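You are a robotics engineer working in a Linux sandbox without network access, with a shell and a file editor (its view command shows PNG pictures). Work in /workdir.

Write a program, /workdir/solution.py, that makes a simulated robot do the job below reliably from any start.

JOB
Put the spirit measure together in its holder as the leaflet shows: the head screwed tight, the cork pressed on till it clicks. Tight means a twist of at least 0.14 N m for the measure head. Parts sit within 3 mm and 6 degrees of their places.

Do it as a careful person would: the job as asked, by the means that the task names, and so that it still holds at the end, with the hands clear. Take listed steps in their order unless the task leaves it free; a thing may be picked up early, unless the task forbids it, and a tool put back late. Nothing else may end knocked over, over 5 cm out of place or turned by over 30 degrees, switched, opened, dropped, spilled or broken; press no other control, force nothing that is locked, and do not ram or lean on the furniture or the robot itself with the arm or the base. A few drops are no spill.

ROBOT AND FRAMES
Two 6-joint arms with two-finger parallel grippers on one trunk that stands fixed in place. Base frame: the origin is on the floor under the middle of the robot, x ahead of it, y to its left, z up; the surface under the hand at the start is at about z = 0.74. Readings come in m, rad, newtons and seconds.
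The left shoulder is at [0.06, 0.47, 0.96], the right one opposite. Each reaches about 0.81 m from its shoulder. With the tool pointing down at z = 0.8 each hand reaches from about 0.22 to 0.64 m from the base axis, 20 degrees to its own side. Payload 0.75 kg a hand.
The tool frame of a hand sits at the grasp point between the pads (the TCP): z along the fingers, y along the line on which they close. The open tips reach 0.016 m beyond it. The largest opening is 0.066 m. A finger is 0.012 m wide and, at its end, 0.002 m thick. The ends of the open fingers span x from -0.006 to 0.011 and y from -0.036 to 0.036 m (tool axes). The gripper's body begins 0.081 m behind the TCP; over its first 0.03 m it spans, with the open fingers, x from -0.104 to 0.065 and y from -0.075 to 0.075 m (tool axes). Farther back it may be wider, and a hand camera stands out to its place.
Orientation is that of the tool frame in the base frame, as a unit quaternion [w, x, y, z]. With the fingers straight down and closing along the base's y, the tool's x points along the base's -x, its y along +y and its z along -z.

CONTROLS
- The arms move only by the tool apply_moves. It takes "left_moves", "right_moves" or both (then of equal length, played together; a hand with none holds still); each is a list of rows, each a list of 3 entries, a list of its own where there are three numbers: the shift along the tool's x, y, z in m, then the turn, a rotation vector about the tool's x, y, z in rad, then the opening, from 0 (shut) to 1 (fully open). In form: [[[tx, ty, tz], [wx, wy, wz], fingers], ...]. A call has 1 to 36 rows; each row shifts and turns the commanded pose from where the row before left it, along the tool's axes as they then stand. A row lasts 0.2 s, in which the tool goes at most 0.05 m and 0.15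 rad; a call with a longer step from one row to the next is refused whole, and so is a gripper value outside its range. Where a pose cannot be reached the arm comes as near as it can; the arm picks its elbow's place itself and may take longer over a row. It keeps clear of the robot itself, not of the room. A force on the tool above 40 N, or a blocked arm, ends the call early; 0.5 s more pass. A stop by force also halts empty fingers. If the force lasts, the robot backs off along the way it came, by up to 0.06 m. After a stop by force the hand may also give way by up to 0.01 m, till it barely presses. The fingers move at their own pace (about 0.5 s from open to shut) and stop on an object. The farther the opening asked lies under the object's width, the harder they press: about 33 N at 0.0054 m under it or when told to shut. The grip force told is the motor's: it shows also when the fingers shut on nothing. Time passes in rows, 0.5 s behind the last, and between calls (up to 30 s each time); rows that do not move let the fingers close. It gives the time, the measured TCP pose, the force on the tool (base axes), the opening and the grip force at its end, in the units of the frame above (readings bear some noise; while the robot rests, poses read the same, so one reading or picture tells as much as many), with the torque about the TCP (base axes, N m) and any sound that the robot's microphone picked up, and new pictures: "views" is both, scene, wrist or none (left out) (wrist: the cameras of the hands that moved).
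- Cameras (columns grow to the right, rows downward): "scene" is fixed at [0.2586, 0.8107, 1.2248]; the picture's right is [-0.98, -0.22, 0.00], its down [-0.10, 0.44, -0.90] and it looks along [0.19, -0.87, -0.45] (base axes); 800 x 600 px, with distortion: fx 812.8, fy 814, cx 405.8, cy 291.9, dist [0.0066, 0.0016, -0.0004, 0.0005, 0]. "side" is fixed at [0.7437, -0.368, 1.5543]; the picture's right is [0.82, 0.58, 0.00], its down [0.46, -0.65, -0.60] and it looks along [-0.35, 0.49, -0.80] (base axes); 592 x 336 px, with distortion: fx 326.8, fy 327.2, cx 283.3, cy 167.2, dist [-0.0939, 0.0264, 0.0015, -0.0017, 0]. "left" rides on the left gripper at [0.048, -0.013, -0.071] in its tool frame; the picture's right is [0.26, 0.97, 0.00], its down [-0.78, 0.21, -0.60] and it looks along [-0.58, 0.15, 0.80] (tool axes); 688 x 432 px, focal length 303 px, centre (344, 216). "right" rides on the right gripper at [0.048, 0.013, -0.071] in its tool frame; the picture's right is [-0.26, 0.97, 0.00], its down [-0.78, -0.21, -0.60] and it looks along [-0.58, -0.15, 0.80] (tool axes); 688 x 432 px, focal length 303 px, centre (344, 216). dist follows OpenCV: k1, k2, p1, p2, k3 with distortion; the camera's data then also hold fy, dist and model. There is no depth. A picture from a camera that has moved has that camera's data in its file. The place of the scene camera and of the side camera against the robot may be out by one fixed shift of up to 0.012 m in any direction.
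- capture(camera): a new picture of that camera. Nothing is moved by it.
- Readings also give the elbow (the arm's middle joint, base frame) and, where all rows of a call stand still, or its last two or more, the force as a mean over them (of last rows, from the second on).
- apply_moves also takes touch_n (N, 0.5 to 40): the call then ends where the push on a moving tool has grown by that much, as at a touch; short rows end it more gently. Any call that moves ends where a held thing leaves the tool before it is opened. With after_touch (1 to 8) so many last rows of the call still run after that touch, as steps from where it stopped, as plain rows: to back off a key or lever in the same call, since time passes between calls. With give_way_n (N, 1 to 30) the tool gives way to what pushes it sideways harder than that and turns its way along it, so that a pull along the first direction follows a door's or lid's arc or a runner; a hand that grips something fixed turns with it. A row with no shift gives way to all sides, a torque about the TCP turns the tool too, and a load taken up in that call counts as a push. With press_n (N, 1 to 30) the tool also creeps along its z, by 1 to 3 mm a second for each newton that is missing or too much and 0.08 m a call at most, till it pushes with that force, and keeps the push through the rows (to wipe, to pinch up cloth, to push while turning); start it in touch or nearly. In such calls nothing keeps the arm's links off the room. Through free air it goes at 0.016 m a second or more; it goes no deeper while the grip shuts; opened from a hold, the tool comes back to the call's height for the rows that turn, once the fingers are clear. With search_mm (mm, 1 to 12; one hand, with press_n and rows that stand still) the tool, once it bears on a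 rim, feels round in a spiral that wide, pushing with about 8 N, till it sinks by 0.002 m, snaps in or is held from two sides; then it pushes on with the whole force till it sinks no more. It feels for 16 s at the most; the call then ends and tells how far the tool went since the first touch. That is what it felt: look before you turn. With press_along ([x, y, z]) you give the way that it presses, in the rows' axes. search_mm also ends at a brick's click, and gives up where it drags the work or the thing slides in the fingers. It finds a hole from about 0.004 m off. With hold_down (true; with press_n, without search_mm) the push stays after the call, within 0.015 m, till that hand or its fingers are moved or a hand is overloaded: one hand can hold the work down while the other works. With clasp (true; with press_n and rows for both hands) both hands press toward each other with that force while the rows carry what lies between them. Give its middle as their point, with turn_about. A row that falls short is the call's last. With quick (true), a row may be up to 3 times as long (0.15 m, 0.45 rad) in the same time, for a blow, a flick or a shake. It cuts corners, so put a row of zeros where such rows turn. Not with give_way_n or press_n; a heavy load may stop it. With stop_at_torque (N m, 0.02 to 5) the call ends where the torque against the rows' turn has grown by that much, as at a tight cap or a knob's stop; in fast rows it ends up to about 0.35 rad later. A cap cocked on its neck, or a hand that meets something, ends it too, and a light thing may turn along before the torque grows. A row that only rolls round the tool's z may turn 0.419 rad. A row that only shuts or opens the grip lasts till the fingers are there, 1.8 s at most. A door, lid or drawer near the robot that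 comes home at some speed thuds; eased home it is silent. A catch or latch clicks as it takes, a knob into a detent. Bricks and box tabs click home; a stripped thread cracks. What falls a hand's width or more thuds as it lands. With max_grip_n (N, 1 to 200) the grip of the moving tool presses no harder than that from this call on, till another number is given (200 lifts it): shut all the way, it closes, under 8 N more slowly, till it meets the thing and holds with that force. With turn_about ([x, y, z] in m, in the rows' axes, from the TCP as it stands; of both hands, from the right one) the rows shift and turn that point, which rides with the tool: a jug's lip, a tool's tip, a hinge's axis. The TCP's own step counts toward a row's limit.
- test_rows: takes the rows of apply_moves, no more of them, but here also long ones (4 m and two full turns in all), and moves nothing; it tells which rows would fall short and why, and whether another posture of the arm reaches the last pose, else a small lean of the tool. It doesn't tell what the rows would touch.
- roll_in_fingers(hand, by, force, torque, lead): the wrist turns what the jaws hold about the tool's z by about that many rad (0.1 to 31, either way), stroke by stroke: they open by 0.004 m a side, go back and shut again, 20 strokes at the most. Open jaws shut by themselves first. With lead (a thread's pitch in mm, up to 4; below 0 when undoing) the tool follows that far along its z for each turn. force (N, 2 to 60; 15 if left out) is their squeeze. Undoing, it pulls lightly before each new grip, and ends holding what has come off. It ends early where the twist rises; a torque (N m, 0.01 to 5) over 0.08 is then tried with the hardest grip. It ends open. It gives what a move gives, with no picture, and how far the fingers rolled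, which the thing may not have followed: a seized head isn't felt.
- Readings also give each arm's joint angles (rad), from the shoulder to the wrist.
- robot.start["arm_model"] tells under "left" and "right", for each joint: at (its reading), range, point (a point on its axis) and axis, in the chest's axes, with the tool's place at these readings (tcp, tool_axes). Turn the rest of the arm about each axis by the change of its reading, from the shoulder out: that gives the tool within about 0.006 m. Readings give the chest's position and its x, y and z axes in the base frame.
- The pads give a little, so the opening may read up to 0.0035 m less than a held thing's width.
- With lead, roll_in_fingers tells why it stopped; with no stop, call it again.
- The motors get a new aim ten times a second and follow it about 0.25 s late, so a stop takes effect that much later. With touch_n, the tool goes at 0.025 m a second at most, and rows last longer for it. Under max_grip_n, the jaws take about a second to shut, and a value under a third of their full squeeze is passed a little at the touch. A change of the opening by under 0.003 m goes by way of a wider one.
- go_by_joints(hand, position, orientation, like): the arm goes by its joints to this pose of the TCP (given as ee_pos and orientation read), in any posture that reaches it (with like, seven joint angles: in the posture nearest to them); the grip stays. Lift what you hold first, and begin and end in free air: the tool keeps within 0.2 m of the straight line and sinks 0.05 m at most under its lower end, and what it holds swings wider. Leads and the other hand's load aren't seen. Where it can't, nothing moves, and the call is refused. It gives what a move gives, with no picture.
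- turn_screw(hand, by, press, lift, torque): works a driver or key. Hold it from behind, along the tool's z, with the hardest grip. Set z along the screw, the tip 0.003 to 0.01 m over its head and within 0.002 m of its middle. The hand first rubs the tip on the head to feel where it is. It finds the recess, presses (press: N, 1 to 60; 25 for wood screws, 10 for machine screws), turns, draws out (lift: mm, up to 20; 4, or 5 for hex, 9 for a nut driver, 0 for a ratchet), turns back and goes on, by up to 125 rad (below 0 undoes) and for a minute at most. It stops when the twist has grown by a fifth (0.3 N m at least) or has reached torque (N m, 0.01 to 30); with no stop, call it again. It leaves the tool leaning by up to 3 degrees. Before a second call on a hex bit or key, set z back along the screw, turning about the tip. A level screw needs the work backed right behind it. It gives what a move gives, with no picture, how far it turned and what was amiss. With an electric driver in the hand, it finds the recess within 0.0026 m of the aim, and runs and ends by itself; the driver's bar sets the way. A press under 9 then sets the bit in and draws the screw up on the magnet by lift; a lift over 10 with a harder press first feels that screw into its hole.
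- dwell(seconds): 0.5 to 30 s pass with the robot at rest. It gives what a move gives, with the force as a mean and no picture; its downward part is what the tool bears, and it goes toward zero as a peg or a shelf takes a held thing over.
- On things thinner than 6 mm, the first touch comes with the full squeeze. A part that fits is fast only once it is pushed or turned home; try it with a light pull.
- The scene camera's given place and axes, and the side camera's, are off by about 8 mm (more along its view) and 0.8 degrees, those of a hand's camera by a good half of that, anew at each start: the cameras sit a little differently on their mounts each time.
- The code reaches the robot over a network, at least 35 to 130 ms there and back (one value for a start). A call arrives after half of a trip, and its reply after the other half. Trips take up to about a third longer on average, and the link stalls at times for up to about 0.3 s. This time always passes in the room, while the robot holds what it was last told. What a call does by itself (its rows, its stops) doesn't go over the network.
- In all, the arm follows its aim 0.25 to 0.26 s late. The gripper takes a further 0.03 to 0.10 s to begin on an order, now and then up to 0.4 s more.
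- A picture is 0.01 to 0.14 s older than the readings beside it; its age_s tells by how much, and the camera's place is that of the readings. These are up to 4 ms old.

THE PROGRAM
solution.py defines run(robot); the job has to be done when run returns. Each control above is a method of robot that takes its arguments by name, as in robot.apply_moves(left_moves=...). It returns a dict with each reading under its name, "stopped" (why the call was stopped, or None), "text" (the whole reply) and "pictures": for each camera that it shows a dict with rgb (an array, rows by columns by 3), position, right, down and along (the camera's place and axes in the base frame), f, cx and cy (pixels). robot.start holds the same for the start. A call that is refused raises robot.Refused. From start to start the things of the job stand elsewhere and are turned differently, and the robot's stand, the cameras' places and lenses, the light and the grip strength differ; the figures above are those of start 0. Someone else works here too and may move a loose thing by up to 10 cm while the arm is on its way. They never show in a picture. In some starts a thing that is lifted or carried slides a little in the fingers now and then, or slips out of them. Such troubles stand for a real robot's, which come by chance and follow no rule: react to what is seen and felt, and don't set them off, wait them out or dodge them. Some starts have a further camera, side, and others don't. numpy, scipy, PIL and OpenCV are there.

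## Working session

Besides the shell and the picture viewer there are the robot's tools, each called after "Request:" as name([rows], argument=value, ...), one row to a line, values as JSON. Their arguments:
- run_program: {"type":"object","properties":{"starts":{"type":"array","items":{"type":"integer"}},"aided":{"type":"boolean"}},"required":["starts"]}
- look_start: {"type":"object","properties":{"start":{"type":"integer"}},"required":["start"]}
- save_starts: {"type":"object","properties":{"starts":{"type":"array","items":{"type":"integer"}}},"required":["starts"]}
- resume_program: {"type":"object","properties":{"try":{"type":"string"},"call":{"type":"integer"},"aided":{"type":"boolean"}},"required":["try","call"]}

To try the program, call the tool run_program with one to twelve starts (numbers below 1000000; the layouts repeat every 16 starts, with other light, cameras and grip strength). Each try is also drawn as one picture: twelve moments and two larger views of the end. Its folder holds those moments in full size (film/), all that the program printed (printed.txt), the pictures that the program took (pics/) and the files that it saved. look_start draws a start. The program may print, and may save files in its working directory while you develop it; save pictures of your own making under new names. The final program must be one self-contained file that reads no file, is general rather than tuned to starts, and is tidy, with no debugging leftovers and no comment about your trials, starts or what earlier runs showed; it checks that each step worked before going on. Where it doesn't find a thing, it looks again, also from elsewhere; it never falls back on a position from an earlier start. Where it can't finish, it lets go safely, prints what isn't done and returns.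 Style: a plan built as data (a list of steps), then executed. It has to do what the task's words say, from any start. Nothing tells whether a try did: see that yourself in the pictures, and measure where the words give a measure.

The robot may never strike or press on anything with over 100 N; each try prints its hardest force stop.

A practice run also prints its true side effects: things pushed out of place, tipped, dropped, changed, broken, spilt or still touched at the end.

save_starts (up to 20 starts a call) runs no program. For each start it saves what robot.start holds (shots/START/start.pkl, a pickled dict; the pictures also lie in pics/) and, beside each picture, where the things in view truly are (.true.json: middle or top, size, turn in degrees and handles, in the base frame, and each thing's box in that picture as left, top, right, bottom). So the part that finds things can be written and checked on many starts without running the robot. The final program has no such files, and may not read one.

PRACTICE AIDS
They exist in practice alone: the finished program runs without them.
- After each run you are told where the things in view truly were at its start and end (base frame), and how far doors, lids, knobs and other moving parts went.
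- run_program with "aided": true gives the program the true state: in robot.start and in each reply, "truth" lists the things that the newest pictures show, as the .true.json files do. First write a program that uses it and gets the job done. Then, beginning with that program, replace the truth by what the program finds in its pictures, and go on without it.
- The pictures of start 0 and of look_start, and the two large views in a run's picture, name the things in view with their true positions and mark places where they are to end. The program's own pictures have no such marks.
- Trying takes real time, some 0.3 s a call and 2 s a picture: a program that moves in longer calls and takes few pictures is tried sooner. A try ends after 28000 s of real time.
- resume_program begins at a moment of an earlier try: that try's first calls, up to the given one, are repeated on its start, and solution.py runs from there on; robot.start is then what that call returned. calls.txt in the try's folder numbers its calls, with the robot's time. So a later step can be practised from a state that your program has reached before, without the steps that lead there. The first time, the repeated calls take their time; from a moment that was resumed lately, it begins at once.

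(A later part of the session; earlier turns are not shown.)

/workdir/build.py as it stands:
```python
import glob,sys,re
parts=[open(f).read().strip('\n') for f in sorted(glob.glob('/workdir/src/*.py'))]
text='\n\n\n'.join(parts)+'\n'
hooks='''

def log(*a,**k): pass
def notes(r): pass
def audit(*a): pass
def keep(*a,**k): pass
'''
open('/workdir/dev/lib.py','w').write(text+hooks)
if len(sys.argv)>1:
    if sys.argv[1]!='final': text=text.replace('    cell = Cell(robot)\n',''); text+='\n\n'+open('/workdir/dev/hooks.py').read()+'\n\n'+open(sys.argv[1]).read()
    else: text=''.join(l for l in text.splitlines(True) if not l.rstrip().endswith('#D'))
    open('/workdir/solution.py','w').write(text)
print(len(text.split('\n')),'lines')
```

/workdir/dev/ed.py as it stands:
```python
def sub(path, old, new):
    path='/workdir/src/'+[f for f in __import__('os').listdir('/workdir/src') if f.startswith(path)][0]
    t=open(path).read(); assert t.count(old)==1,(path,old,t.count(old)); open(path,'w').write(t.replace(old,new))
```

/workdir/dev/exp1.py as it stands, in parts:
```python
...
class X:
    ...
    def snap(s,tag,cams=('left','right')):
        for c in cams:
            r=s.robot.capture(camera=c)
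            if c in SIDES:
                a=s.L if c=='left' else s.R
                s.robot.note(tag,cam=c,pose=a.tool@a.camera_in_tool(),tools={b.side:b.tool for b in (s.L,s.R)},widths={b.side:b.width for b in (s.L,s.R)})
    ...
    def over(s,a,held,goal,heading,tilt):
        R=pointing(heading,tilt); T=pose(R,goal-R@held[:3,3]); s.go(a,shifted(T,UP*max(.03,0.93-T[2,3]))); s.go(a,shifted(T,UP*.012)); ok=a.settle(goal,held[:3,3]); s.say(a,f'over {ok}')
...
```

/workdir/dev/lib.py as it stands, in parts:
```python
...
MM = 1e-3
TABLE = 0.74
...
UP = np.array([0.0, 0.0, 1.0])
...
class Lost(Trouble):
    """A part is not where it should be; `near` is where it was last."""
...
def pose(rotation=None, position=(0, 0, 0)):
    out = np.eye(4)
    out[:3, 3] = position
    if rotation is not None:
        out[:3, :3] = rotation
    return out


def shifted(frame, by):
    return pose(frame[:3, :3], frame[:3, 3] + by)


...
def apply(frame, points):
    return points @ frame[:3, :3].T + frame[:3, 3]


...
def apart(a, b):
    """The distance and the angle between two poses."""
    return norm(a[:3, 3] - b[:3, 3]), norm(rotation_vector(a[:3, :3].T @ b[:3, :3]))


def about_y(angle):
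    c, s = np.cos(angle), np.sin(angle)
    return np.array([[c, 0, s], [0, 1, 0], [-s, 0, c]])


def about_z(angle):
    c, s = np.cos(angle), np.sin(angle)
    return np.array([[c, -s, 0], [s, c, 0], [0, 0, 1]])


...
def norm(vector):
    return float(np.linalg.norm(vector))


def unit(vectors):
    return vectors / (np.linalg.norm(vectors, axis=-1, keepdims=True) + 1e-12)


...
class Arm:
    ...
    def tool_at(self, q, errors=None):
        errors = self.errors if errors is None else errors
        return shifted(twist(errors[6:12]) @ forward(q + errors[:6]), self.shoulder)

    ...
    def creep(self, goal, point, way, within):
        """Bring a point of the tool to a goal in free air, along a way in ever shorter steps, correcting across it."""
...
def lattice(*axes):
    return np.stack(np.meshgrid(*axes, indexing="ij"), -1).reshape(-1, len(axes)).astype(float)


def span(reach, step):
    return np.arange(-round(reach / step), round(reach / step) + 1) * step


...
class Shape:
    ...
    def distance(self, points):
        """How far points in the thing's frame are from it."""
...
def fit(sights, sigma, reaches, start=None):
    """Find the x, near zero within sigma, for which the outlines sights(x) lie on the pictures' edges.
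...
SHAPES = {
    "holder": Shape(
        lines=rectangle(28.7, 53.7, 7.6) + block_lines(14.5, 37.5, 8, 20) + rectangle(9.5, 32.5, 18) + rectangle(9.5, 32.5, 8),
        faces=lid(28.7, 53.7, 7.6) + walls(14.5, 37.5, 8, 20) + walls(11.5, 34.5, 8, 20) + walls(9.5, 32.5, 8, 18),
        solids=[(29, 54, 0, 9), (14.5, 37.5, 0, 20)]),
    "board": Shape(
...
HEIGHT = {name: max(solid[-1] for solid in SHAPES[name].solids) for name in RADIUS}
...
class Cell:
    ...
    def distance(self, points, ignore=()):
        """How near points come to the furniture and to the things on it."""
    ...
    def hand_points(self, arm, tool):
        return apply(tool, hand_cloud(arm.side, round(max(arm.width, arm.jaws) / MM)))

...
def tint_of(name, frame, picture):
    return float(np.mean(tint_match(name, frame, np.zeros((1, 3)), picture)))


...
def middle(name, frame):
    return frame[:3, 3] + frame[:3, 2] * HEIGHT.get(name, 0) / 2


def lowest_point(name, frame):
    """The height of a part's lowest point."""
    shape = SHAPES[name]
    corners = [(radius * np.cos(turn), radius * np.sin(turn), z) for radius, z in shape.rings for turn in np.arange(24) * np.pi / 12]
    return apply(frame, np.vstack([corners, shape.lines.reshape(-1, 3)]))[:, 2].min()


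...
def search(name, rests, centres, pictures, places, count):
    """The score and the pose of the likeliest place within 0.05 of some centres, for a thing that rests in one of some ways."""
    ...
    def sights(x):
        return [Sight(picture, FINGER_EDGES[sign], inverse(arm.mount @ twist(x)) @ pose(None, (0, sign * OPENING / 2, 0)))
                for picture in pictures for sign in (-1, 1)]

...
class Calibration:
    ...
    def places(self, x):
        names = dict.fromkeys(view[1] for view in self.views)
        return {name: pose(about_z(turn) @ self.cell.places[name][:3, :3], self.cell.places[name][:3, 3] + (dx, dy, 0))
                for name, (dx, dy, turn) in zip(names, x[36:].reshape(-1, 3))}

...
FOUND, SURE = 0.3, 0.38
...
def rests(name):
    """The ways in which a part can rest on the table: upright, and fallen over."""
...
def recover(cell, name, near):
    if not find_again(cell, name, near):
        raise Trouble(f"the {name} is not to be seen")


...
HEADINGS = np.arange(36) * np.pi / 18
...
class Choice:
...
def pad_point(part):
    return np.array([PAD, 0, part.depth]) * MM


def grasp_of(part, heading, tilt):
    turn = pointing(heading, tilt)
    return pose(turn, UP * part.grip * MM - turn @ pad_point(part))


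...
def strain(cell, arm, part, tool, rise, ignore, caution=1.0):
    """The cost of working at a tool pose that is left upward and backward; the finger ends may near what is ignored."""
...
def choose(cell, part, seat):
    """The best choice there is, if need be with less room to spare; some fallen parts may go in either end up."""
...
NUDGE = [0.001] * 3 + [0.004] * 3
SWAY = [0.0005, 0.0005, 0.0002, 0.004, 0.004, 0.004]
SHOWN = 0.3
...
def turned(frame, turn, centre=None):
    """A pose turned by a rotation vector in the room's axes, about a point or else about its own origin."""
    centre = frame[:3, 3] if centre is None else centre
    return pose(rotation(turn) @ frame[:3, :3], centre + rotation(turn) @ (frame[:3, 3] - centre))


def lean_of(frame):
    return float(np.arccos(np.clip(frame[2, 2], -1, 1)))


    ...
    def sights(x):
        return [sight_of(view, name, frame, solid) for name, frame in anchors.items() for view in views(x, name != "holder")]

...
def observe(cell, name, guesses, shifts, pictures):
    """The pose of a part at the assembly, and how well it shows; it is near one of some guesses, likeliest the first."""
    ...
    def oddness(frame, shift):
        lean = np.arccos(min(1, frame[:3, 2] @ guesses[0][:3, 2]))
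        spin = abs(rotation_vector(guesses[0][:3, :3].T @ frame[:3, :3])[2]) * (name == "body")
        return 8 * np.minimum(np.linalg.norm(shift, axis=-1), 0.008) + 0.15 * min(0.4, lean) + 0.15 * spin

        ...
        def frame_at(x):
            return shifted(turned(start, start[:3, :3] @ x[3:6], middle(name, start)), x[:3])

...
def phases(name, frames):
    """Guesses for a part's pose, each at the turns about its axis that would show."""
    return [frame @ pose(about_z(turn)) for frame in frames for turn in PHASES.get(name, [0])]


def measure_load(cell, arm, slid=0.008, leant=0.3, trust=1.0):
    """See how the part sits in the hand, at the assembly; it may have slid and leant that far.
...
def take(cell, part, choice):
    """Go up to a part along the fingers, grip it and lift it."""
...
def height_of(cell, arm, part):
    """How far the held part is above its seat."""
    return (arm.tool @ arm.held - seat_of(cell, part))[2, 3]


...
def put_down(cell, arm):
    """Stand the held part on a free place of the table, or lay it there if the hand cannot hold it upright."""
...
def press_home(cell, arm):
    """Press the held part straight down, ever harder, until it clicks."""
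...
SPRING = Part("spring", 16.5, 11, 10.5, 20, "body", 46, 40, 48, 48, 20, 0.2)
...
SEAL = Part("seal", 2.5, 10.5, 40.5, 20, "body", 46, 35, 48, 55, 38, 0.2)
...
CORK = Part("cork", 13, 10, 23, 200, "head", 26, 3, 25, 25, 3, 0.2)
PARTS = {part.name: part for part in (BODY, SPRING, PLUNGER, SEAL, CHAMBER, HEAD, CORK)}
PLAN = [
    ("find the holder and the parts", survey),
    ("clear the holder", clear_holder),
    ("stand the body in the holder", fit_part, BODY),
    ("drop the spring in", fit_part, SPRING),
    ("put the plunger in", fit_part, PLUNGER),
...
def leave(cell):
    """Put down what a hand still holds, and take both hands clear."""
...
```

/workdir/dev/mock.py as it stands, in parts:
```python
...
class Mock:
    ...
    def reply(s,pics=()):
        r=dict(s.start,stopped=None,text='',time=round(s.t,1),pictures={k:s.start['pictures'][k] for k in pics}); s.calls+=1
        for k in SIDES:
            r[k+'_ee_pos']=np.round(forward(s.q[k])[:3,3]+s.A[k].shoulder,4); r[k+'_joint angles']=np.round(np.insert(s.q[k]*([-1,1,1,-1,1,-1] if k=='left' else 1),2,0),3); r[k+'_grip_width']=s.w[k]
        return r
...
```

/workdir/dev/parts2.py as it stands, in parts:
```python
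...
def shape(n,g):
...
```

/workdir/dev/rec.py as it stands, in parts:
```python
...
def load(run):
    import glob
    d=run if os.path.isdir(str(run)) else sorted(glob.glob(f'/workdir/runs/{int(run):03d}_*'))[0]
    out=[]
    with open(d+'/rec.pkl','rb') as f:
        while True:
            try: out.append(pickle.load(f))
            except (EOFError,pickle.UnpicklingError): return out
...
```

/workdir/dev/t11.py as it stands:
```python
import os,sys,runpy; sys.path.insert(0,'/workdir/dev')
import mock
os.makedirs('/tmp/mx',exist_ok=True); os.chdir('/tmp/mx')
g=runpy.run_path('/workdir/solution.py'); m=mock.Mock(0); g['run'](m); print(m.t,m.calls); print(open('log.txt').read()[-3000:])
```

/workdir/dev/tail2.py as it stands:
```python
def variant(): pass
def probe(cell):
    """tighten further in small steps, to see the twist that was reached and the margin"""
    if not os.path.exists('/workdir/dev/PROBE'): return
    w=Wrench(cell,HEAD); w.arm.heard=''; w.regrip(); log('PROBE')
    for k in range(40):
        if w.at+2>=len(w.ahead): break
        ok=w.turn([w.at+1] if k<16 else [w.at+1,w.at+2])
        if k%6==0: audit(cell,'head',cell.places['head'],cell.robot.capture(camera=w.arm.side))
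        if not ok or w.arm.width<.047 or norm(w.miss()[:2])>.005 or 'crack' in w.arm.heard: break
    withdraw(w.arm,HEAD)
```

```bash
cd /workdir; cp -r src src_033; cd dev; cat ed.py; cat > e40.py <<'E'
from ed import sub
# travel
sub('50','''        """Take an arm to joint angles, sending the other one home if it is in the way."""''',
'''        """Take an arm to joint angles, sending the other one home if it is in the way.

        It may end short with a load, which may have slid down in the fingers and touch early.
        """''')
sub('50','apart(arm.tool, arm.tool_at(goal))[0] < 0.01:','apart(arm.tool, arm.tool_at(goal))[0] < (0.025 if arm.load else 0.01):')
# slid pass
sub('82','''    shifts = lattice(span(slid, 0.001), span(0.002, 0.001), span(slid, 0.001)) @ tool[:3, :3].T
    sideways = unit(np.cross(tool[:3, 1], before[:3, 2]))
    for rolls, leans in (([0], span(leant, 0.06)), (span(0.24, 0.12) if name == "seal" else [0], span(0.9, 0.12))):
        turns = sorted((roll * sideways + lean * tool[:3, 1] for roll in rolls for lean in leans), key=norm)
        frame, score = observe(cell, name, phases(name, [turned(before, turn, pads) for turn in turns]), shifts, pictures)
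        if score > SHOWN or name == "spring":
            break
''','''    near = lattice(span(slid, 0.001), span(0.002, 0.001), span(slid, 0.001)) @ tool[:3, :3].T
    lower = lattice(span(0.004, 0.001), span(0.004, 0.001), -np.arange(0, HEIGHT[name] - (part.grip + part.depth - 17) * MM, MM))
    sideways, frame, score = unit(np.cross(tool[:3, 1], before[:3, 2])), before, 0
    passes = [(near, [0], span(leant, 0.06)), (lower, [0], span(0.18, 0.06)),
              (near, span(0.24, 0.12) if name == "seal" else [0], span(0.9, 0.12))]
    for shifts, rolls, leans in passes[:1 if name == "spring" else 3]:
        turns = sorted((roll * sideways + lean * tool[:3, 1] for roll in rolls for lean in leans), key=norm)
        seen, shown = observe(cell, name, phases(name, [turned(before, turn, pads) for turn in turns]), shifts, pictures)
        if shown > max(SHOWN, score + 0.1):
            frame, score = seen, shown
        if score > PLAIN:
            break
''')
sub('82','''    tool, name = arm.tool_at(pictures[0].q), arm.load
    before, pads = tool @ arm.held, apply(tool, pad_point(PARTS[name]))''','''    tool, name, part = arm.tool_at(pictures[0].q), arm.load, PARTS[arm.load]
    before, pads = tool @ arm.held, apply(tool, pad_point(part))''')
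sub('82','''it may have slid and leant that far.

    A small change''','''it has most likely slid and leant no farther than so.

    Where it doesn't show plainly there, it is looked for hanging lower, and leaning more.
    A small change''')
sub('82','SHOWN = 0.3\n','SHOWN, PLAIN = 0.3, 0.41\n')
sub('82','''    if part.name == "seal":
        results = [(frame, score * min(1, 1.5 * sum(tint_of("seal", frame, picture) for picture in pictures)))
                   for frame, score in results]
''','''    if part.name in COLOURED:
        rise, gain, most = COLOURED[part.name]
        results = [(frame, score * min(most, gain * sum(tint_of(part.name, shifted(frame, UP * rise), one) for one in pictures)))
                   for frame, score in results]
''')
sub('82','''frame if score > (SURE if part.name == "spring" else SHOWN) else None''','''frame if score > PLAIN else None''')
sub('82','''"chamber": (0.12,), "body": (0.12,)}
''','''"chamber": (0.12,), "body": (0.12,)}
# Parts that the body mostly hides are known by their colour: how much higher up it shows, its weight and its greatest effect.
COLOURED = {"seal": (0.0, 1.5, 1.0), "plunger": (0.013, 6.0, 1.6)}
''')
sub('82','''    if score < SHOWN:
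        raise Lost(name, frame[:3, 3])
    cell.places[name] = place
''','''    if score < (SHOWN / 2 if len(turns) > 1 else SHOWN):
        raise Lost(name, frame[:3, 3])
    cell.places[name] = place if score > SHOWN else frame
''')
# take
sub('85','''def off_table(cell, arm, tool):
    """A pose of the tool, raised if need be so that the finger tips just clear the table."""
    return shifted(tool, UP * max(0, TABLE + 0.5 * MM - cell.hand_points(arm, tool)[:, 2].min()))''',
'''def off_table(cell, arm, tool, table=TABLE):
    """A pose of the tool, raised if need be so that the finger tips just clear the table."""
    return shifted(tool, UP * max(0, table + 0.5 * MM - cell.hand_points(arm, tool)[:, 2].min()))''')
sub('85','''    tool = off_table(cell, arm, cell.places[name] @ choice.grasp)
    arm.creep(apply(tool, pads), pads, tool[:3, 2], 0.9 * MM)
    arrived = norm(apply(arm.tool, pads) - apply(tool, pads)) < 0.003
''','''    table = lowest_point(name, cell.places[name])
    tool = off_table(cell, arm, cell.places[name] @ choice.grasp, table if abs(table - TABLE) < 0.004 else TABLE)
    arm.creep(apply(tool, pads), pads, tool[:3, 2], 0.9 * MM)
    grounded = cell.hand_points(arm, arm.tool)[:, 2].min() < TABLE + 0.005
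    arrived = norm(apply(arm.tool, pads) - apply(tool, pads)) < (0.005 if grounded else 0.003)
''')
sub('85','''    """Move a part to a free place."""
    choice = choose(cell, part, None)
    if not choice:
        raise Lost(part.name, cell.places[part.name][:3, 3])
    take(cell, part, choice)
    put_down(cell, choice.arm)
''','''    """Move a part to a free place or, if there is no getting at it, a loose part that is close by."""
    here = cell.places[part.name][:3, 3]
    gaps = {other: norm(cell.places[other.name][:3, 3] - here) for other in PARTS.values() if other.name not in cell.built}
    for other in sorted(gaps, key=gaps.get):
        choice = gaps[other] < 0.09 and choose(cell, other, None)
        if choice:
            take(cell, other, choice)
            return put_down(cell, choice.arm)
    raise Lost(part.name, here)
''')
sub('85','''    depth, lean = (6, 0.3) if part is SEAL else (3, 0.15)
    if height_of(cell, arm, part) > (part.mouth - depth - 1) * MM:
        return False
    shown = measure_load(cell, arm, 0.006, 0.3, 0.3) or part.name == "spring"
    return shown and height_of(cell, arm, part) < (part.mouth - depth) * MM and lean_of(arm.tool @ arm.held) < lean
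''','''    if height_of(cell, arm, part) > (part.mouth - (5 if part is SEAL else 4)) * MM:
        return False
    shown = measure_load(cell, arm, 0.006, 0.3, 0.3) or part is SPRING
    lean = lean_of(arm.tool @ arm.held)
    depth, most = (4.5 + 6 * lean, 0.3) if part is SEAL else (3, 0.15)
    return shown and height_of(cell, arm, part) < (part.mouth - depth) * MM and lean < most
''')
# rests
sub('75','''FALLEN = {"body": (1.2,), "spring": (1.57,), "plunger": (1.57,), "seal": (0.4, 0.8, 1.25), "chamber": (1.57,),''',
'''FALLEN = {"body": (0.7, 1.2, 1.73), "spring": (1.57,), "plunger": (1.57,), "seal": (0.4, 0.8, 1.25), "chamber": (0.6, 1.57),''')
sub('75','''    """The ways in which a part can rest on the table: upright, and fallen over."""''',
'''    """The ways in which a part can rest: upright, and leaning or fallen over, the body also onto an end of its foot."""''')
sub('75','''pose(about_y(lean)) @ pose(None''','''pose(about_y(lean) @ about_z(np.pi / 2 * (lean > 1.5))) @ pose(None''')
sub('60','''        sigma = [0.003, 0.003] + ([0.003, 0.2, 0.2] if name == "seal" else [1e-5, 1e-4, 1e-4]) + [0.1]''',
'''        propped = name == "seal" or lean_of(rough) < 1
        sigma = [0.003, 0.003] + ([0.003, 0.2, 0.2] if propped else [1e-5, 1e-4, 1e-4]) + [0.1]''')
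E
PYTHONPATH=.:$PYTHONPATH python e40.py; cd ..; python build.py dev/tail2.py; cat dev/q7.py; grep -h "anchors" runs/032_*/log.txt runs/028_*/log.txt | sed -E 's/.*\| (\w+) ([0-9.]+) .*/\1 \2/' | awk '{n[$1]++; if($2<0.41) l[$1]++; if($2<0.3) m[$1]++} END{for(k in n) print k,n[k],l[k],m[k]}'
```

```text
def sub(path, old, new):
    path='/workdir/src/'+[f for f in __import__('os').listdir('/workdir/src') if f.startswith(path)][0]
    t=open(path).read(); assert t.count(old)==1,(path,old,t.count(old)); open(path,'w').write(t.replace(old,new))
2209 lines
import sys,time; sys.path.insert(0,'/workdir/dev')
import lib, snap, glob, re, numpy as np
from lib import *
np.set_printoptions(precision=3,suppress=True,linewidth=200)
for f in sorted(glob.glob('/workdir/runs/032*/keep/*find*')):
    D=snap.load(f); c=D['cell']
    for n in [D['name']]+[k for k in PARTS if k in c.places and k not in c.built and np.abs(D['tiles']-c.places[k][:2,3]).max(1).min()<.05]:
        t=time.time(); R=[search(n,k,D['tiles'],D['pictures'],c.places,10) for k in rests(n)]
        print(f[14:25],n,len(D['pictures']),[(round(float(s),2),middle(n,fr),round(lean_of(fr),2)) for s,fr in R],round(time.time()-t),flush=True)
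body 118 1 
cork 77  
plunger 82 16 2
chamber 80 1 
seal 221 106 101
spring 143 65 40
head 99  
```

```bash
cd /workdir/dev; nproc; cat > z7.py <<'E'
import lib, snap, glob, re, sys, time, numpy as np
from lib import *
lib.log=lambda *a,**k:None
lib.audit=lambda *a,**k:None
np.set_printoptions(precision=3,suppress=True,linewidth=200)
class Rb: last=None
for f in sorted(glob.glob(sys.argv[1])):
    O=snap.load(f); c=O['cell']; arms=[a for a in c.arms if a.load]
    if not arms or O['name']=='spring': continue
    arm=arms[0]; pics=list(O['pictures']); c.picture=lambda side:pics.pop(0); c.robot=Rb
    res=[]; ob=lib.observe
    def spy(*a):
        r=ob(*a); res.append(r); return r
    lib.observe=spy; P=lib.PLAIN; lib.PLAIN=2; h=arm.held.copy(); t=time.time()
    measure_load(c,arm); lib.observe=ob
    print(f[14:25],f[-24:],' | '.join('%.2f %s'%(s,np.round((fr-res[0][0])[:3,3]*1e3)) for fr,s in res),round(time.time()-t),flush=True)
E
cat > z8.py <<'E'
import lib, snap, glob, re, sys, time, numpy as np
from lib import *
lib.log=lambda *a,**k:None
np.set_printoptions(precision=3,suppress=True,linewidth=200)
for f in sys.argv[1:]:
    D=snap.load(f); c=D['cell']; n=D['name']
    t=time.time(); R=[search(n,k,D['tiles'],D['pictures'],c.places,10) for k in rests(n)]
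    print(f[8:],len(D['pictures']),[(round(float(s),2),middle(n,fr),round(lean_of(fr),2)) for s,fr in R if fr is not None],round(time.time()-t),flush=True)
E
export PYTHONPATH=.:$PYTHONPATH OMP_NUM_THREADS=1
(timeout 150 python z7.py '/workdir/runs/032_start6[4-8]/keep/*observe_plunger*' > o1.txt 2>&1 &
timeout 150 python z7.py '/workdir/runs/032_start6[45]/keep/*observe_[sbch][eoh]*' > o2.txt 2>&1 &
timeout 150 python z8.py ../runs/033_start51/keep/01[14]_find_body.pkl ../runs/033_start59/keep/005_find_body.pkl  $(ls ../runs/033_start54/keep/*find_body*|head -1) > o3.txt 2>&1 &
timeout 150 python z8.py $(ls ../runs/033_start54/keep/*find_chamber*|head -1) $(ls ../runs/033_start52/keep/*find_chamber*|head -1) $(ls ../runs/033_start52/keep/*find_body*|head -1) $(ls ../runs/033_start53/keep/*find_chamber*|head -1) > o4.txt 2>&1 & wait); cat o1.txt o2.txt o3.txt o4.txt
```

```text
2
032_start64 /020_observe_plunger.pkl 0.64 [0. 0. 0.] | 0.64 [0. 0. 0.] | 0.64 [0. 0. 0.] 2
032_start64 /021_observe_plunger.pkl 0.53 [0. 0. 0.] | 0.56 [-0. -0. -0.] | 0.53 [0. 0. 0.] 2
032_start64 /022_observe_plunger.pkl 0.40 [0. 0. 0.] | 0.35 [ 2. -1. -0.] | 0.44 [ 1.  1. -0.] 2
032_start65 /022_observe_plunger.pkl 0.68 [0. 0. 0.] | 0.68 [0. 0. 0.] | 0.68 [0. 0. 0.] 2
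032_start65 /023_observe_plunger.pkl 0.58 [0. 0. 0.] | 0.58 [-0. -0. -0.] | 0.56 [0. 0. 0.] 2
032_start65 /024_observe_plunger.pkl 0.45 [0. 0. 0.] | 0.45 [ 0.  1. -0.] | 0.45 [0. 0. 0.] 1
032_start66 /025_observe_plunger.pkl 0.68 [0. 0. 0.] | 0.68 [-0. -0. -0.] | 0.68 [0. 0. 0.] 2
032_start66 /026_observe_plunger.pkl 0.59 [0. 0. 0.] | 0.58 [ 0. -0.  0.] | 0.56 [0. 0. 0.] 2
032_start66 /027_observe_plunger.pkl 0.53 [0. 0. 0.] | 0.53 [0. 0. 0.] | 0.53 [0. 0. 0.] 2
032_start67 /020_observe_plunger.pkl 0.66 [0. 0. 0.] | 0.72 [-0.  0.  0.] | 0.69 [0. 0. 0.] 2
032_start67 /021_observe_plunger.pkl 0.55 [0. 0. 0.] | 0.56 [0. 0. 0.] | 0.55 [0. 0. 0.] 2
032_start67 /022_observe_plunger.pkl 0.51 [0. 0. 0.] | 0.48 [ 0.  0. -0.] | 0.51 [0. 0. 0.] 1
032_start68 /020_observe_plunger.pkl 0.59 [0. 0. 0.] | 0.59 [0. 0. 0.] | 0.59 [-0. -0.  0.] 2
032_start68 /021_observe_plunger.pkl 0.63 [0. 0. 0.] | 0.63 [ 0. -0. -0.] | 0.62 [0. 0. 0.] 2
032_start68 /022_observe_plunger.pkl 0.52 [0. 0. 0.] | 0.52 [-0. -0. -0.] | 0.52 [0. 0. 0.] 2
032_start64 eep/005_observe_body.pkl 0.61 [0. 0. 0.] | 0.61 [0. 0. 0.] | 0.61 [0. 0. 0.] 18
032_start64 eep/006_observe_body.pkl 0.59 [0. 0. 0.] | 0.58 [ 0. -0. -0.] | 0.59 [0. 0. 0.] 17
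032_start64 eep/007_observe_body.pkl 0.57 [0. 0. 0.] | 0.55 [ 0.  0. -0.] | 0.57 [0. 0. 0.] 20
032_start64 eep/028_observe_seal.pkl 0.73 [0. 0. 0.] | 0.36 [ 1. -0. -4.] | 0.74 [ 0.  0. -0.] 4
032_start64 eep/029_observe_seal.pkl 0.73 [0. 0. 0.] | 0.73 [-0.  0.  0.] | 0.73 [0. 0. 0.] 5
032_start64 eep/030_observe_seal.pkl 0.72 [0. 0. 0.] | 0.72 [0. 0. 0.] | 0.72 [0. 0. 0.] 5
032_start64 eep/031_observe_seal.pkl 0.75 [0. 0. 0.] | 0.74 [-0. -0. -0.] | 0.74 [-0. -0.  0.] 4
032_start64 /037_observe_chamber.pkl 0.56 [0. 0. 0.] | 0.56 [-0. -0.  0.] | 0.56 [0. 0. 0.] 2
032_start64 /038_observe_chamber.pkl 0.51 [0. 0. 0.] | 0.51 [ 0. -0. -0.] | 0.51 [0. 0. 0.] 3
032_start64 /039_observe_chamber.pkl 0.50 [0. 0. 0.] | 0.49 [-0. -0. -0.] | 0.50 [0. 0. 0.] 3
032_start64 eep/044_observe_head.pkl 0.61 [0. 0. 0.] | 0.61 [-0.  0.  0.] | 0.61 [-0.  0.  0.] 3
032_start64 eep/045_observe_head.pkl 0.61 [0. 0. 0.] | 0.61 [ 0. -0. -0.] | 0.61 [ 0. -0. -0.] 3
032_start64 eep/046_observe_head.pkl 0.66 [0. 0. 0.] | 0.66 [-0.  0. -0.] | 0.66 [0. 0. 0.] 2
032_start64 eep/054_observe_cork.pkl 0.69 [0. 0. 0.] | 0.64 [-0. -0. -0.] | 0.69 [0. 0. 0.] 1
032_start64 eep/055_observe_cork.pkl 0.67 [0. 0. 0.] | 0.68 [-0. -0.  0.] | 0.67 [0. 0. 0.] 1
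032_start64 eep/056_observe_cork.pkl 0.71 [0. 0. 0.] | 0.71 [0. 0. 0.] | 0.71 [0. 0. 0.] 2
032_start65 eep/005_observe_body.pkl 0.55 [0. 0. 0.] | 0.55 [0. 0. 0.] | 0.55 [0. 0. 0.] 10
032_start65 eep/029_observe_seal.pkl 0.26 [0. 0. 0.] | 0.25 [ 1.  0. -3.] | 0.54 [1. 2. 1.] 3
032_start65 eep/030_observe_seal.pkl 0.28 [0. 0. 0.] | 0.21 [ 0.  0. -6.] | 0.62 [ 0.  2. -0.] 3
032_start65 eep/031_observe_seal.pkl 0.24 [0. 0. 0.] | 0.19 [ 3. -1. -6.] | 0.73 [ 2. -3. -1.] 3
032_start65 eep/032_observe_seal.pkl 0.26 [0. 0. 0.] | 0.24 [ 3. -4. -1.] | 0.58 [ 1. -0.  3.] 3
032_start65 eep/033_observe_seal.pkl 0.28 [0. 0. 0.] | 0.20 [ 2. -1. -3.] | 0.63 [0. 1. 2.] 3
032_start65 eep/034_observe_seal.pkl 0.26 [0. 0. 0.] | 0.25 [ 0. -0. -0.] | 0.66 [-1.  2.  4.] 3
032_start65 eep/037_observe_seal.pkl 0.63 [0. 0. 0.] | 0.63 [ 0. -0. -0.] | 0.63 [0. 0. 0.] 3
032_start65 eep/038_observe_seal.pkl 0.55 [0. 0. 0.] | 0.55 [-0.  0.  0.] | 0.55 [0. 0. 0.] 3
032_start65 eep/039_observe_seal.pkl 0.64 [0. 0. 0.] | 0.36 [-0.  1. -1.] | 0.64 [0. 0. 0.] 3
032_start65 eep/040_observe_seal.pkl 0.70 [0. 0. 0.] | 0.68 [0. 0. 0.] | 0.70 [0. 0. 0.] 3
032_start65 eep/041_observe_seal.pkl 0.63 [0. 0. 0.] | 0.64 [-0. -0.  0.] | 0.63 [0. 0. 0.] 3
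032_start65 eep/042_observe_seal.pkl 0.75 [0. 0. 0.] | 0.75 [ 0. -0. -0.] | 0.75 [0. 0. 0.] 2
032_start65 /048_observe_chamber.pkl 0.61 [0. 0. 0.] | 0.61 [-0. -0.  0.] | 0.61 [ 0. -0. -0.] 2
032_start65 /049_observe_chamber.pkl 0.59 [0. 0. 0.] | 0.59 [ 0.  0. -0.] | 0.59 [ 0. -0. -0.] 2
032_start65 /050_observe_chamber.pkl 0.63 [0. 0. 0.] | 0.64 [ 0. -0. -0.] | 0.63 [0. 0. 0.] 2
032_start65 eep/055_observe_head.pkl 0.66 [0. 0. 0.] | 0.66 [-0.  0. -0.] | 0.66 [-0. -0. -0.] 2
032_start65 eep/056_observe_head.pkl 0.64 [0. 0. 0.] | 0.61 [-0.  0. -0.] | 0.64 [0. 0. 0.] 2
033_start51/keep/011_find_body.pkl 4 [(0.2, array([0.475, 0.05 , 0.787]), 0.0), (0.6, array([0.501, 0.054, 0.785]), 0.69)] 33
033_start51/keep/014_find_body.pkl 4 [(0.29, array([0.477, 0.051, 0.787]), 0.0), (0.57, array([0.501, 0.051, 0.782]), 0.7)] 20
033_start59/keep/005_find_body.pkl 4 [(0.22, array([0.48 , 0.079, 0.795]), 0.0), (0.52, array([0.464, 0.292, 0.766]), 1.73)] 21
033_start54/keep/011_find_body.pkl 4 [(0.48, array([0.484, 0.083, 0.787]), 0.0), (0.26, array([0.469, 0.075, 0.766]), 1.73)] 20
033_start54/keep/048_find_chamber.pkl 4 [(0.21, array([0.358, 0.092, 0.758]), 0.0), (0.69, array([0.364, 0.091, 0.767]), 0.61)] 29
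033_start52/keep/046_find_chamber.pkl 4 [(0.28, array([0.491, 0.014, 0.758]), 0.0), (0.47, array([0.489, 0.017, 0.761]), 1.57)] 19
033_start52/keep/008_find_body.pkl 4 [(0.2, array([ 0.555, -0.131,  0.787]), 0.0), (0.58, array([ 0.531, -0.12 ,  0.765]), 1.2)] 23
033_start53/keep/034_find_chamber.pkl 4 [(0.19, array([0.564, 0.109, 0.758]), 0.0), (0.46, array([0.563, 0.11 , 0.761]), 1.57)] 19
```

```bash
cd /workdir/dev; cat > e41.py <<'E'
from ed import sub
sub('82','''    passes = [(near, [0], span(leant, 0.06)), (lower, [0], span(0.18, 0.06)),
              (near, span(0.24, 0.12) if name == "seal" else [0], span(0.9, 0.12))]''','''    passes = [(near, [0], span(leant, 0.06)), (near, span(0.24, 0.12) if name == "seal" else [0], span(0.9, 0.12)),
              (lower, [0], span(0.12, 0.06))]''')
sub('82','it is looked for hanging lower, and leaning more.','it is looked for leaning more, and hanging lower.')
sub('82','span(0.15, 0.05) if lean_of(frame) > 1.1 else [0]','span(0.15, 0.05) if lean_of(frame) > 0.5 else [0]')
E
export PYTHONPATH=.:$PYTHONPATH OMP_NUM_THREADS=1; python e41.py; cd ..; python build.py dev/tail2.py; cd dev
sed -e 's/lib.PLAIN=2; h=arm.held.copy()/arm.held=inverse(arm.tool)@shifted(arm.tool@arm.held,UP*{"body":.024,"plunger":.012,"seal":.006,"chamber":.016,"head":.016,"cork":.012}[arm.load])/' -e 's/np.round((fr-res\[0\]\[0\])/np.round((fr-O["guesses"][0])/' z7.py > z9.py
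(timeout 100 python z9.py '/workdir/runs/032_start6[4-6]/keep/00[56]*observe_body*' > o1.txt 2>&1 &
timeout 100 python z9.py '/workdir/runs/032_start6[46]/keep/*observe_[pch][loh]*' > o2.txt 2>&1 & wait); cat o1.txt o2.txt
```

```text
2209 lines
032_start64 eep/005_observe_body.pkl 0.22 [ 0. -0. 15.] | 0.22 [ 0. -0. 15.] | 0.62 [ 1. -0. -1.] 12
032_start64 eep/006_observe_body.pkl 0.26 [-1. -0. 15.] | 0.26 [-1. -0. 15.] | 0.59 [-1. -0.  0.] 11
032_start65 eep/005_observe_body.pkl 0.14 [-0.  1. 24.] | 0.14 [-0.  1. 24.] | 0.52 [-0. -0.  1.] 11
032_start66 eep/005_observe_body.pkl 0.17 [ 1.  0. 23.] | 0.17 [ 1.  0. 23.] | 0.52 [ 1. -2. -3.] 10
032_start66 eep/006_observe_body.pkl 0.24 [-1. -1. 13.] | 0.24 [-1. -1. 13.] | 0.67 [-0. -0. -3.] 11
032_start64 /020_observe_plunger.pkl 0.63 [-1. -0.  2.] 0
032_start64 /021_observe_plunger.pkl 0.54 [-1. -1.  1.] 0
032_start64 /022_observe_plunger.pkl 0.37 [-0.  1. 10.] | 0.37 [-0.  1. 10.] | 0.35 [-1. -0. 11.] 1
032_start64 /037_observe_chamber.pkl 0.22 [-2.  1. 17.] | 0.22 [-2.  1. 17.] | 0.56 [-1.  2.  1.] 2
032_start64 /038_observe_chamber.pkl 0.33 [-1.  0. 22.] | 0.20 [ 0. -0. 20.] | 0.52 [ 0. -0.  1.] 2
032_start64 /039_observe_chamber.pkl 0.30 [-1.  1. 22.] | 0.16 [-1. -0. 20.] | 0.50 [-0. -0.  0.] 2
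032_start64 eep/054_observe_cork.pkl 0.69 [-1.  0.  2.] 0
032_start64 eep/055_observe_cork.pkl 0.68 [ 0.  0. -0.] 1
032_start64 eep/056_observe_cork.pkl 0.66 [0. 1. 0.] 1
032_start66 /025_observe_plunger.pkl 0.46 [-2. -0.  3.] 0
032_start66 /026_observe_plunger.pkl 0.46 [-0. -1.  2.] 0
032_start66 /027_observe_plunger.pkl 0.51 [-3. -3.  2.] 0
032_start66 /041_observe_chamber.pkl 0.14 [-0.  0. 14.] | 0.14 [-0.  0. 14.] | 0.74 [0. 0. 0.] 2
032_start66 /042_observe_chamber.pkl 0.18 [-1.  1. 15.] | 0.18 [-1.  1. 15.] | 0.67 [-1.  1.  1.] 2
032_start66 /043_observe_chamber.pkl 0.25 [-1. -0.  6.] | 0.25 [-1. -0.  6.] | 0.54 [ 2. -2. -2.] 2
032_start66 eep/058_observe_cork.pkl 0.75 [-1. -1.  0.] 0
032_start66 eep/059_observe_cork.pkl 0.79 [-0.  0.  0.] 0
032_start66 eep/060_observe_cork.pkl 0.75 [-0.  0.  0.] 0
```

```bash
cd /workdir; cat build.py; python build.py final; python dev/lint.py; awk 'length>130{print FILENAME": "FNR": "length}' solution.py; cat src/00_head.py; grep -n "#D" src/*.py | grep -v "log(\|keep(\|audit(" 
```

```text
import glob,sys,re
parts=[open(f).read().strip('\n') for f in sorted(glob.glob('/workdir/src/*.py'))]
text='\n\n\n'.join(parts)+'\n'
hooks='''

def log(*a,**k): pass
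def notes(r): pass
def audit(*a): pass
def keep(*a,**k): pass
'''
open('/workdir/dev/lib.py','w').write(text+hooks)
if len(sys.argv)>1:
    if sys.argv[1]!='final': text=text.replace('    cell = Cell(robot)\n',''); text+='\n\n'+open('/workdir/dev/hooks.py').read()+'\n\n'+open(sys.argv[1]).read()
    else: text=''.join(l for l in text.splitlines(True) if not l.rstrip().endswith('#D'))
    open('/workdir/solution.py','w').write(text)
print(len(text.split('\n')),'lines')
2118 lines
unused local slopes_of value
unused local land last
unused local outline along
unused local clouds level
unused local fit k
unused local walls top
unused local hand_hulls jaws
unused local hand_hulls rims
unused local hand_hulls x
unused local hand_hulls y
unused local fill spacing
unused local limb_hulls rim
unused local hand_points self
unused local home self
unused local routes raised
unused local routes height
unused local clear here
unused local sight_of ray
unused local tint_match radius
unused local tint_match height
unused local peaks score
unused local sweep name
unused local sweep pictures
unused local sweep blur
unused local sweep others
unused local sweep shifts
unused local lambda x
unused local settle fitted
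unused local lambda x
unused local search count
unused local see_holder guess
unused local sights x
unused local views_of arm
unused local find_again pictures
unused local best_choice caution
unused local best_choice under
unused local best_choice release
unused local best_choice rise
unused local sight_up frames
unused local steadied tally
unused local views sway
unused local sights x
unused local observe shifts
unused local sights frame
unused local phases name
unused local measure_load pads
unused local measure_seated gain
unused local measure_seated most
unused local square_tool rise
unused local line_up k
unused local put_down held
unused local bring trouble
unused local press_home cell
unused local press_home count
unused local stroke_plan place
unused local regrip k
unused local stroke end
undefined set()
unused {'finger_edges', 'run'}
unused method Arm force
unread attrs set()
long [(658, 131), (955, 133), (1277, 133), (1590, 137), (1766, 132), (1936, 136)]
solution.py: 658: 131
solution.py: 955: 133
solution.py: 1277: 133
solution.py: 1590: 137
solution.py: 1766: 132
solution.py: 1936: 136
"""Assemble the spirit measure in its holder.

The arms first calibrate themselves on the holder, which is screwed to the table.
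Every part is found, gripped, lined up and checked by fitting its outline to pictures.
Lengths are in metres, except in the tables of shapes, which are in millimetres.
"""
import contextlib
import copy
import functools
import itertools
from dataclasses import dataclass

import cv2
import numpy as np
from scipy.optimize import least_squares
from scipy.spatial import cKDTree

MM = 1e-3
TABLE = 0.74
SIDES = ("left", "right")
UP = np.array([0.0, 0.0, 1.0])
TCP = np.zeros(3)


class Trouble(Exception):
    """A step did not work out."""


class BadGrip(Trouble):
    """A part cannot be put in as the hand holds it."""


class Lost(Trouble):
    """A part is not where it should be; `near` is where it was last."""

    def __init__(self, name, near):
        super().__init__(f"the {name} is not where it should be")
        self.name, self.near = name, near
src/20_arm.py:191:        trace = []  #D
src/20_arm.py:196:            trace.append("%.1f,%.1f,%.1f" % tuple(-miss * 1e3))  #D
src/85_actions.py:115:    trace = []  #D
src/85_actions.py:119:        trace.append(np.r_[-miss[:2], height, slack + height - arm.aim[2, 3]] * 1e3)  #D
src/87_fasten.py:24:    start = arm.force  #D
src/95_job.py:44:    cell = begin(robot)  #D
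src/95_job.py:46:        if checkpoint(cell, number): continue  #D
src/95_job.py:55:        checkpoint(cell, len(PLAN)); probe(cell)  #D
src/95_job.py:57:    print("t", cell.arms[0].reply["time"], "cpu", round(time.process_time()))  #D
```

```bash
cd /workdir; for n in 658 955 1277 1590 1766 1936; do sed -n ${n}p solution.py; done; grep -n "for k in" solution.py; grep -n "def fit" -A28 src/30_vision.py; grep -n "trust\b" solution.py | head; cat dev/t9.py
```

```text
        profile=[(0, 0.7), (25, 0.7), (25.3, 6), (25.3, 21), (25, 23.5), (23, 25.6), (6.6, 25.6), (6.6, 49.5), (5.2, 51), (0, 51)],
    corners = [(radius * np.cos(turn), radius * np.sin(turn), z) for radius, z in shape.rings for turn in np.arange(24) * np.pi / 12]
        score, frame = max([(weight * score, frame) for weight, (score, frame) in zip((1, 0.87), results)], key=lambda pair: pair[0])
    results = [observe(cell, part.name, phases(part.name, [square]), lattice(span(0.002, 0.001), span(0.002, 0.001), heights), pictures)]
    spots.sort(key=lambda spot: 0.1 * norm(spot[:3, 3] - here) - min(0.08, cell.distance(spot[None, :3, 3] + UP * 0.02, ["table"])))
            costs = np.array([strain(cell, arm, part, place @ grasp_of(part, heading, tilt), 0.01, cell.built) for heading in HEADINGS])
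231:            for k in range(1, count + 1):
237:        for k in range(0, len(rows), 36):
275:        for k in range(count):
313:        aims = [forward(top + DROOP - way * WIND_BACK)] * 2 + [shifted(last, UP * RUN_IN * k / 4) for k in range(4, -1, -1)]
445:        a, b, c = (across[rows, best + k] for k in range(3))
693:    lengths = [np.linalg.norm(np.diff(cube, axis=k), axis=-1).max() for k in range(3)]
712:        ends = [rim + a + (b - a) * k / 6 for k in range(7)]
821:                path += [a + (b - a) * (k + 1) / count for k in range(count)]
878:    probes = apply(frame, np.array([about_z(k * np.pi / 3) @ (radius, 0, height) for k in range(6)]) * MM)
1074:    starts = peaks([(scores[k], pose(None, -shifts[k])) for k in np.argsort(-scores)[:200]], 3, 0.003)
1690:    for k in range(6):
1983:        for k in range(8):
228:def fit(sights, sigma, reaches, start=None):
229-    """Find the x, near zero within sigma, for which the outlines sights(x) lie on the pictures' edges.
230-
231-    Gives x, its information matrix, and for each sight the points on an edge and the points in view.
232-    """
233-    prior = np.diag(1 / np.square(sigma))
234-    x = np.zeros(len(prior)) if start is None else np.array(start, float)
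235-    for reach in reaches:
236-        nudged, rows = [sights(x + 1e-6 * axis) for axis in np.eye(len(x))], []
237-        for k, sight in enumerate(sights(x)):
238-            picture = sight.trace().picture
239-            moves = np.array([picture.pixels(apply(other[k].frame, sight.points)) for other in nudged]) - sight.pixels
240-            rows.append(((moves * sight.normals).sum(2).T / 1e-6, *picture.edges(sight.pixels, sight.normals, reach)))
241-        slopes, offsets, clarity = (np.concatenate(column) for column in zip(*rows))
242-        step, scale = np.zeros(len(x)), max(0.5, reach / 4)
243-        for _ in range(4):
244-            weights = clarity / (scale ** 2 + (offsets - slopes @ step) ** 2) / 4
245-            information = slopes.T @ (slopes * weights[:, None]) + prior
246-            step = np.linalg.solve(information, slopes.T @ (weights * offsets) - prior @ x)
247-        x = x + step
248-    tally = np.array([((clear * (np.abs(off - slope @ step) < 0.9)).sum(), len(off)) for slope, off, clear in rows])
249-    return x, information, tally
250-
251-
252-def share(tally):
253-    """The part of an outline that lies on edges; few points in view count for little."""
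254-    hits, points = np.reshape(tally, (-1, 2)).sum(0)
255-    return hits / (points + 8)
249:            trust = np.clip(moved * np.sign(lead) / 0.02, 0, 1)
250:            lead = np.clip(lead + trust * (np.sign(lead) * BACKLASH - lead), -BACKLASH, BACKLASH)
1558:def measure_load(cell, arm, slid=0.008, leant=0.3, trust=1.0):
1581:        arm.held = inverse(tool) @ (between(before, frame, trust) if same else frame)
1756:        blocked += not measure_load(cell, arm, trust=0.6)
from dv import *
import mock,sys,os,snap
sys.path.insert(0,'/workdir'); import solution as S
os.makedirs('/tmp/m%s'%sys.argv[1],exist_ok=True); os.chdir('/tmp/m%s'%sys.argv[1])
s=int(sys.argv[1]); m=mock.Mock(s); D=pickle.load(open(f'/tmp/surv{s}.pkl','rb'))
cap=m.capture
def capture(camera):
    r=cap(camera)
    if camera in SIDES:
        T=shifted(forward(m.q[camera]),m.A[camera].shoulder)@m.A[camera].mount
        r['pictures']={camera:dict(r['pictures'][camera],position=T[:3,3],right=T[:3,0],down=T[:3,1],along=T[:3,2])}
    return r
m.capture=capture; m.dwell=lambda seconds:m.reply()
am=m.apply_moves; W=[0]
def apply_moves(**kw):
    am(**kw)
    for k in SIDES: m.w[k]=max(m.w[k],W[0])
    return m.reply()
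m.apply_moves=apply_moves
def survey(cell):
    cell.places=dict(D['places']); cell.surveyed=True
    for a,e in zip(cell.arms,D['errors']): a.errors=e; a.view=cell.picture(a.side)
S.PLAN[0]=(S.PLAN[0][0],survey); S.SHOWN=-1; del S.PLAN[8]
su,ob=S.sight_up,S.observe
def sight_up(cell,arm,name):
    p=cell.places[name]; su(cell,arm,name); cell.places[name]=p; W[0]=S.PARTS[name].width*MM
def observe(cell,name,guesses,shifts,pictures):
    P=dict(cell.places); t=time.time(); ob(cell,name,guesses,shifts,pictures); S.log('  cpu',round(time.time()-t,1)); cell.places=P; return guesses[0],1
S.sight_up,S.observe=sight_up,observe
S.Cell.robot=None; S.run(m); print(m.calls,m.rows)
```

```bash
cd /workdir/dev; cat > e42.py <<'E'
from ed import sub
sub('20','''    @property
    def force(self):
        return np.array(self.reply[self.side + "_contact_force"])

''','''    @property  #D
    def force(self):  #D
        return np.array(self.reply[self.side + "_contact_force"])  #D
  #D
''')
sub('40','''(25, 23.5), (23, 25.6), (6.6, 25.6), (6.6, 49.5), (5.2, 51), (0, 51)],''','''(25, 23.5), (23, 25.6),
                 (6.6, 25.6), (6.6, 49.5), (5.2, 51), (0, 51)],''')
sub('60','''    shape = SHAPES[name]
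    corners = [(radius * np.cos(turn), radius * np.sin(turn), z) for radius, z in shape.rings for turn in np.arange(24) * np.pi / 12]''',
'''    shape, turns = SHAPES[name], np.arange(24) * np.pi / 12
    corners = [(radius * np.cos(turn), radius * np.sin(turn), z) for radius, z in shape.rings for turn in turns]''')
sub('75','''        score, frame = max([(weight * score, frame) for weight, (score, frame) in zip((1, 0.87), results)], key=lambda pair: pair[0])''',
'''        score, frame = max(results[0], (0.87 * results[1][0], results[1][1]), key=lambda pair: pair[0])''')
sub('82','''    results = [observe(cell, part.name, phases(part.name, [square]), lattice(span(0.002, 0.001), span(0.002, 0.001), heights), pictures)]''',
'''    shifts = lattice(span(0.002, 0.001), span(0.002, 0.001), heights)
    results = [observe(cell, part.name, phases(part.name, [square]), shifts, pictures)]''')
sub('85','''    spots.sort(key=lambda spot: 0.1 * norm(spot[:3, 3] - here) - min(0.08, cell.distance(spot[None, :3, 3] + UP * 0.02, ["table"])))''',
'''    spots.sort(key=lambda spot: 0.1 * norm(spot[:3, 3] - here)
               - min(0.08, cell.distance(spot[None, :3, 3] + UP * 0.02, ["table"])))''')
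sub('87','''            costs = np.array([strain(cell, arm, part, place @ grasp_of(part, heading, tilt), 0.01, cell.built) for heading in HEADINGS])''',
'''            tools = [place @ grasp_of(part, heading, tilt) for heading in HEADINGS]
            costs = np.array([strain(cell, arm, part, tool, 0.01, cell.built) for tool in tools])''')
sub('85','''    for k in range(6):
        tool = turned(square_tool''','''    for _ in range(6):
        tool = turned(square_tool''')
sub('85','log("  line_up", k,','log("  line_up", _,')
sub('87','''        for k in range(8):''','''        for _ in range(8):''')
sub('87','log("  regrip", k,','log("  regrip", _,')
sub('87','def press_home(cell, arm):','def press_home(arm):')
sub('87','press_home(cell, arm)','press_home(arm)')
sub('87','for count in range(16):','for _ in range(16):')
sub('87','log("  press", count, np.round((arm.tool - goal)[:3, 3] * 1e3, 1), round(height_of(cell, arm, CORK) * 1e3, 1),','log("  press", _, np.round((arm.tool - goal)[:3, 3] * 1e3, 1),')
sub('82','''    x, _, tally = fit(sights, SWAY + NUDGE * len(pictures), [4, 3, 2, 2])
''','''    x = fit(sights, SWAY + NUDGE * len(pictures), [4, 3, 2, 2])[0]
''')
sub('82','''    log("  anchors", " ".join("%d/%d" % tuple(t) for t in tally), end="")  #D''','''    log("  anchors", end="")  #D''')
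sub('82','''        return score - oddness(frame_at(x), frame_at(x)[:3, 3] - guesses[0][:3, 3]), score, frame_at(x), tally, sights(x), x''',
'''        return score - oddness(frame_at(x), frame_at(x)[:3, 3] - guesses[0][:3, 3]), score, frame_at(x)''')
sub('82','''    _, score, frame, tally, sights, x = max(map(fitted, starts + guesses[:1]), key=lambda result: result[0])
    keep("overlay", cell, name=name, sights=sights)  #D
''','''    _, score, frame = max(map(fitted, starts + guesses[:1]), key=lambda result: result[0])
''')
sub('82','''round(score, 2), " ".join("%d/%d" % tuple(t) for t in tally), "moved", np.round((frame - guesses[0])[:3, 3] * 1e3, 1), "axis", frame[:2, 2].round(2), "size", (x[6:] * 100).round(1))  #D''',
'''round(score, 2), "moved", np.round((frame - guesses[0])[:3, 3] * 1e3, 1), "axis", frame[:2, 2].round(2))  #D''')
sub('85','''    """Repeat an attempt until it succeeds, looking for any part that gets lost on the way."""''',
'''    """Repeat an attempt until it succeeds, looking for any part that gets lost, and starting afresh after other trouble."""''')
sub('85','''            log("LOST", lost.name)  #D
            recover(cell, lost.name, lost.near)
''','''            log("LOST", lost.name)  #D
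            print(f"Looking again: {lost}.")
            recover(cell, lost.name, lost.near)
        except Trouble as trouble:
            log(traceback.format_exc())  #D
            print(f"Starting the step afresh: {trouble}.")
            leave(cell)
''')
sub('85','''        log("BAD GRIP", trouble)  #D
''','''        log("BAD GRIP", trouble)  #D
        print(f"Taking a new grip: {trouble}.")
''')
sub('85','''        log("SLIPPED")  #D
''','''        log("SLIPPED")  #D
        print(f"The {part.name} has slipped out of the hand.")
''')
sub('85','''        cell.places[part.name] = frame
        return False
''','''        print(f"The {part.name} does not sit right.")
        cell.places[part.name] = frame
        return False
''')
sub('95','''    for number, (_, action, *arguments) in enumerate(PLAN):''','''    for number, (title, action, *arguments) in enumerate(PLAN):''')
sub('95','''            action(cell, *arguments)
''','''            action(cell, *arguments)
            print(f"Done: {title}.")
''')
E
export PYTHONPATH=.:$PYTHONPATH; python e42.py; grep -n "anchors\|overlay" hooks.py | head; cd ..; python build.py dev/tail2.py; cd dev; (time timeout 400 python t9.py 9) 2>&1 | tail -25; tail -5 /tmp/m9/log.txt; grep -c Traceback /tmp/m9/log.txt
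```

```text
11:    if tag in('overlay','anchors'): return
2221 lines
Done: find the holder and the parts.
Done: clear the holder.
Done: stand the body in the holder.
Done: drop the spring in.
Looking again: the plunger is not where it should be.
Stopped: the plunger is not to be seen. Not done: put the plunger in; lay the seal in; put the chamber on; put the head on; press the cork on.
t 210.8 cpu 86
286 721

real	1m25.771s
user	1m25.389s
sys	0m0.528s
    ~~~~~~~^^^^^^^^^^^^^^^^^^^^^^^^^^^^
  File "/workdir/solution.py", line 1296, in recover
    raise Trouble(f"the {name} is not to be seen")
solution.Trouble: the plunger is not to be seen

2
```

```bash
cd /workdir; sed -i 's/S.SHOWN=-1;/S.SHOWN=S.PLAIN=-1;/' dev/t9.py; python build.py final; python dev/lint.py | grep -v "unused local"; cd dev; sed -e "s/S.log('  cpu',round(time.time()-t,1)); //" -e 's/S.Cell.robot=None; //' t9.py > t11.py; export PYTHONPATH=.:$PYTHONPATH; (time timeout 400 python t11.py 9) 2>&1 | tail -25
```

```text
2126 lines
undefined set()
unused {'finger_edges', 'run'}
unread attrs set()
long []
Done: find the holder and the parts.
Done: clear the holder.
Done: stand the body in the holder.
Done: drop the spring in.
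Done: put the plunger in.
Done: lay the seal in.
Done: put the chamber on.
Done: put the head on.
Stopped: the cork does not click. Not done: press the cork on.
1224 1890

real	1m20.354s
user	1m19.311s
sys	0m1.117s
```

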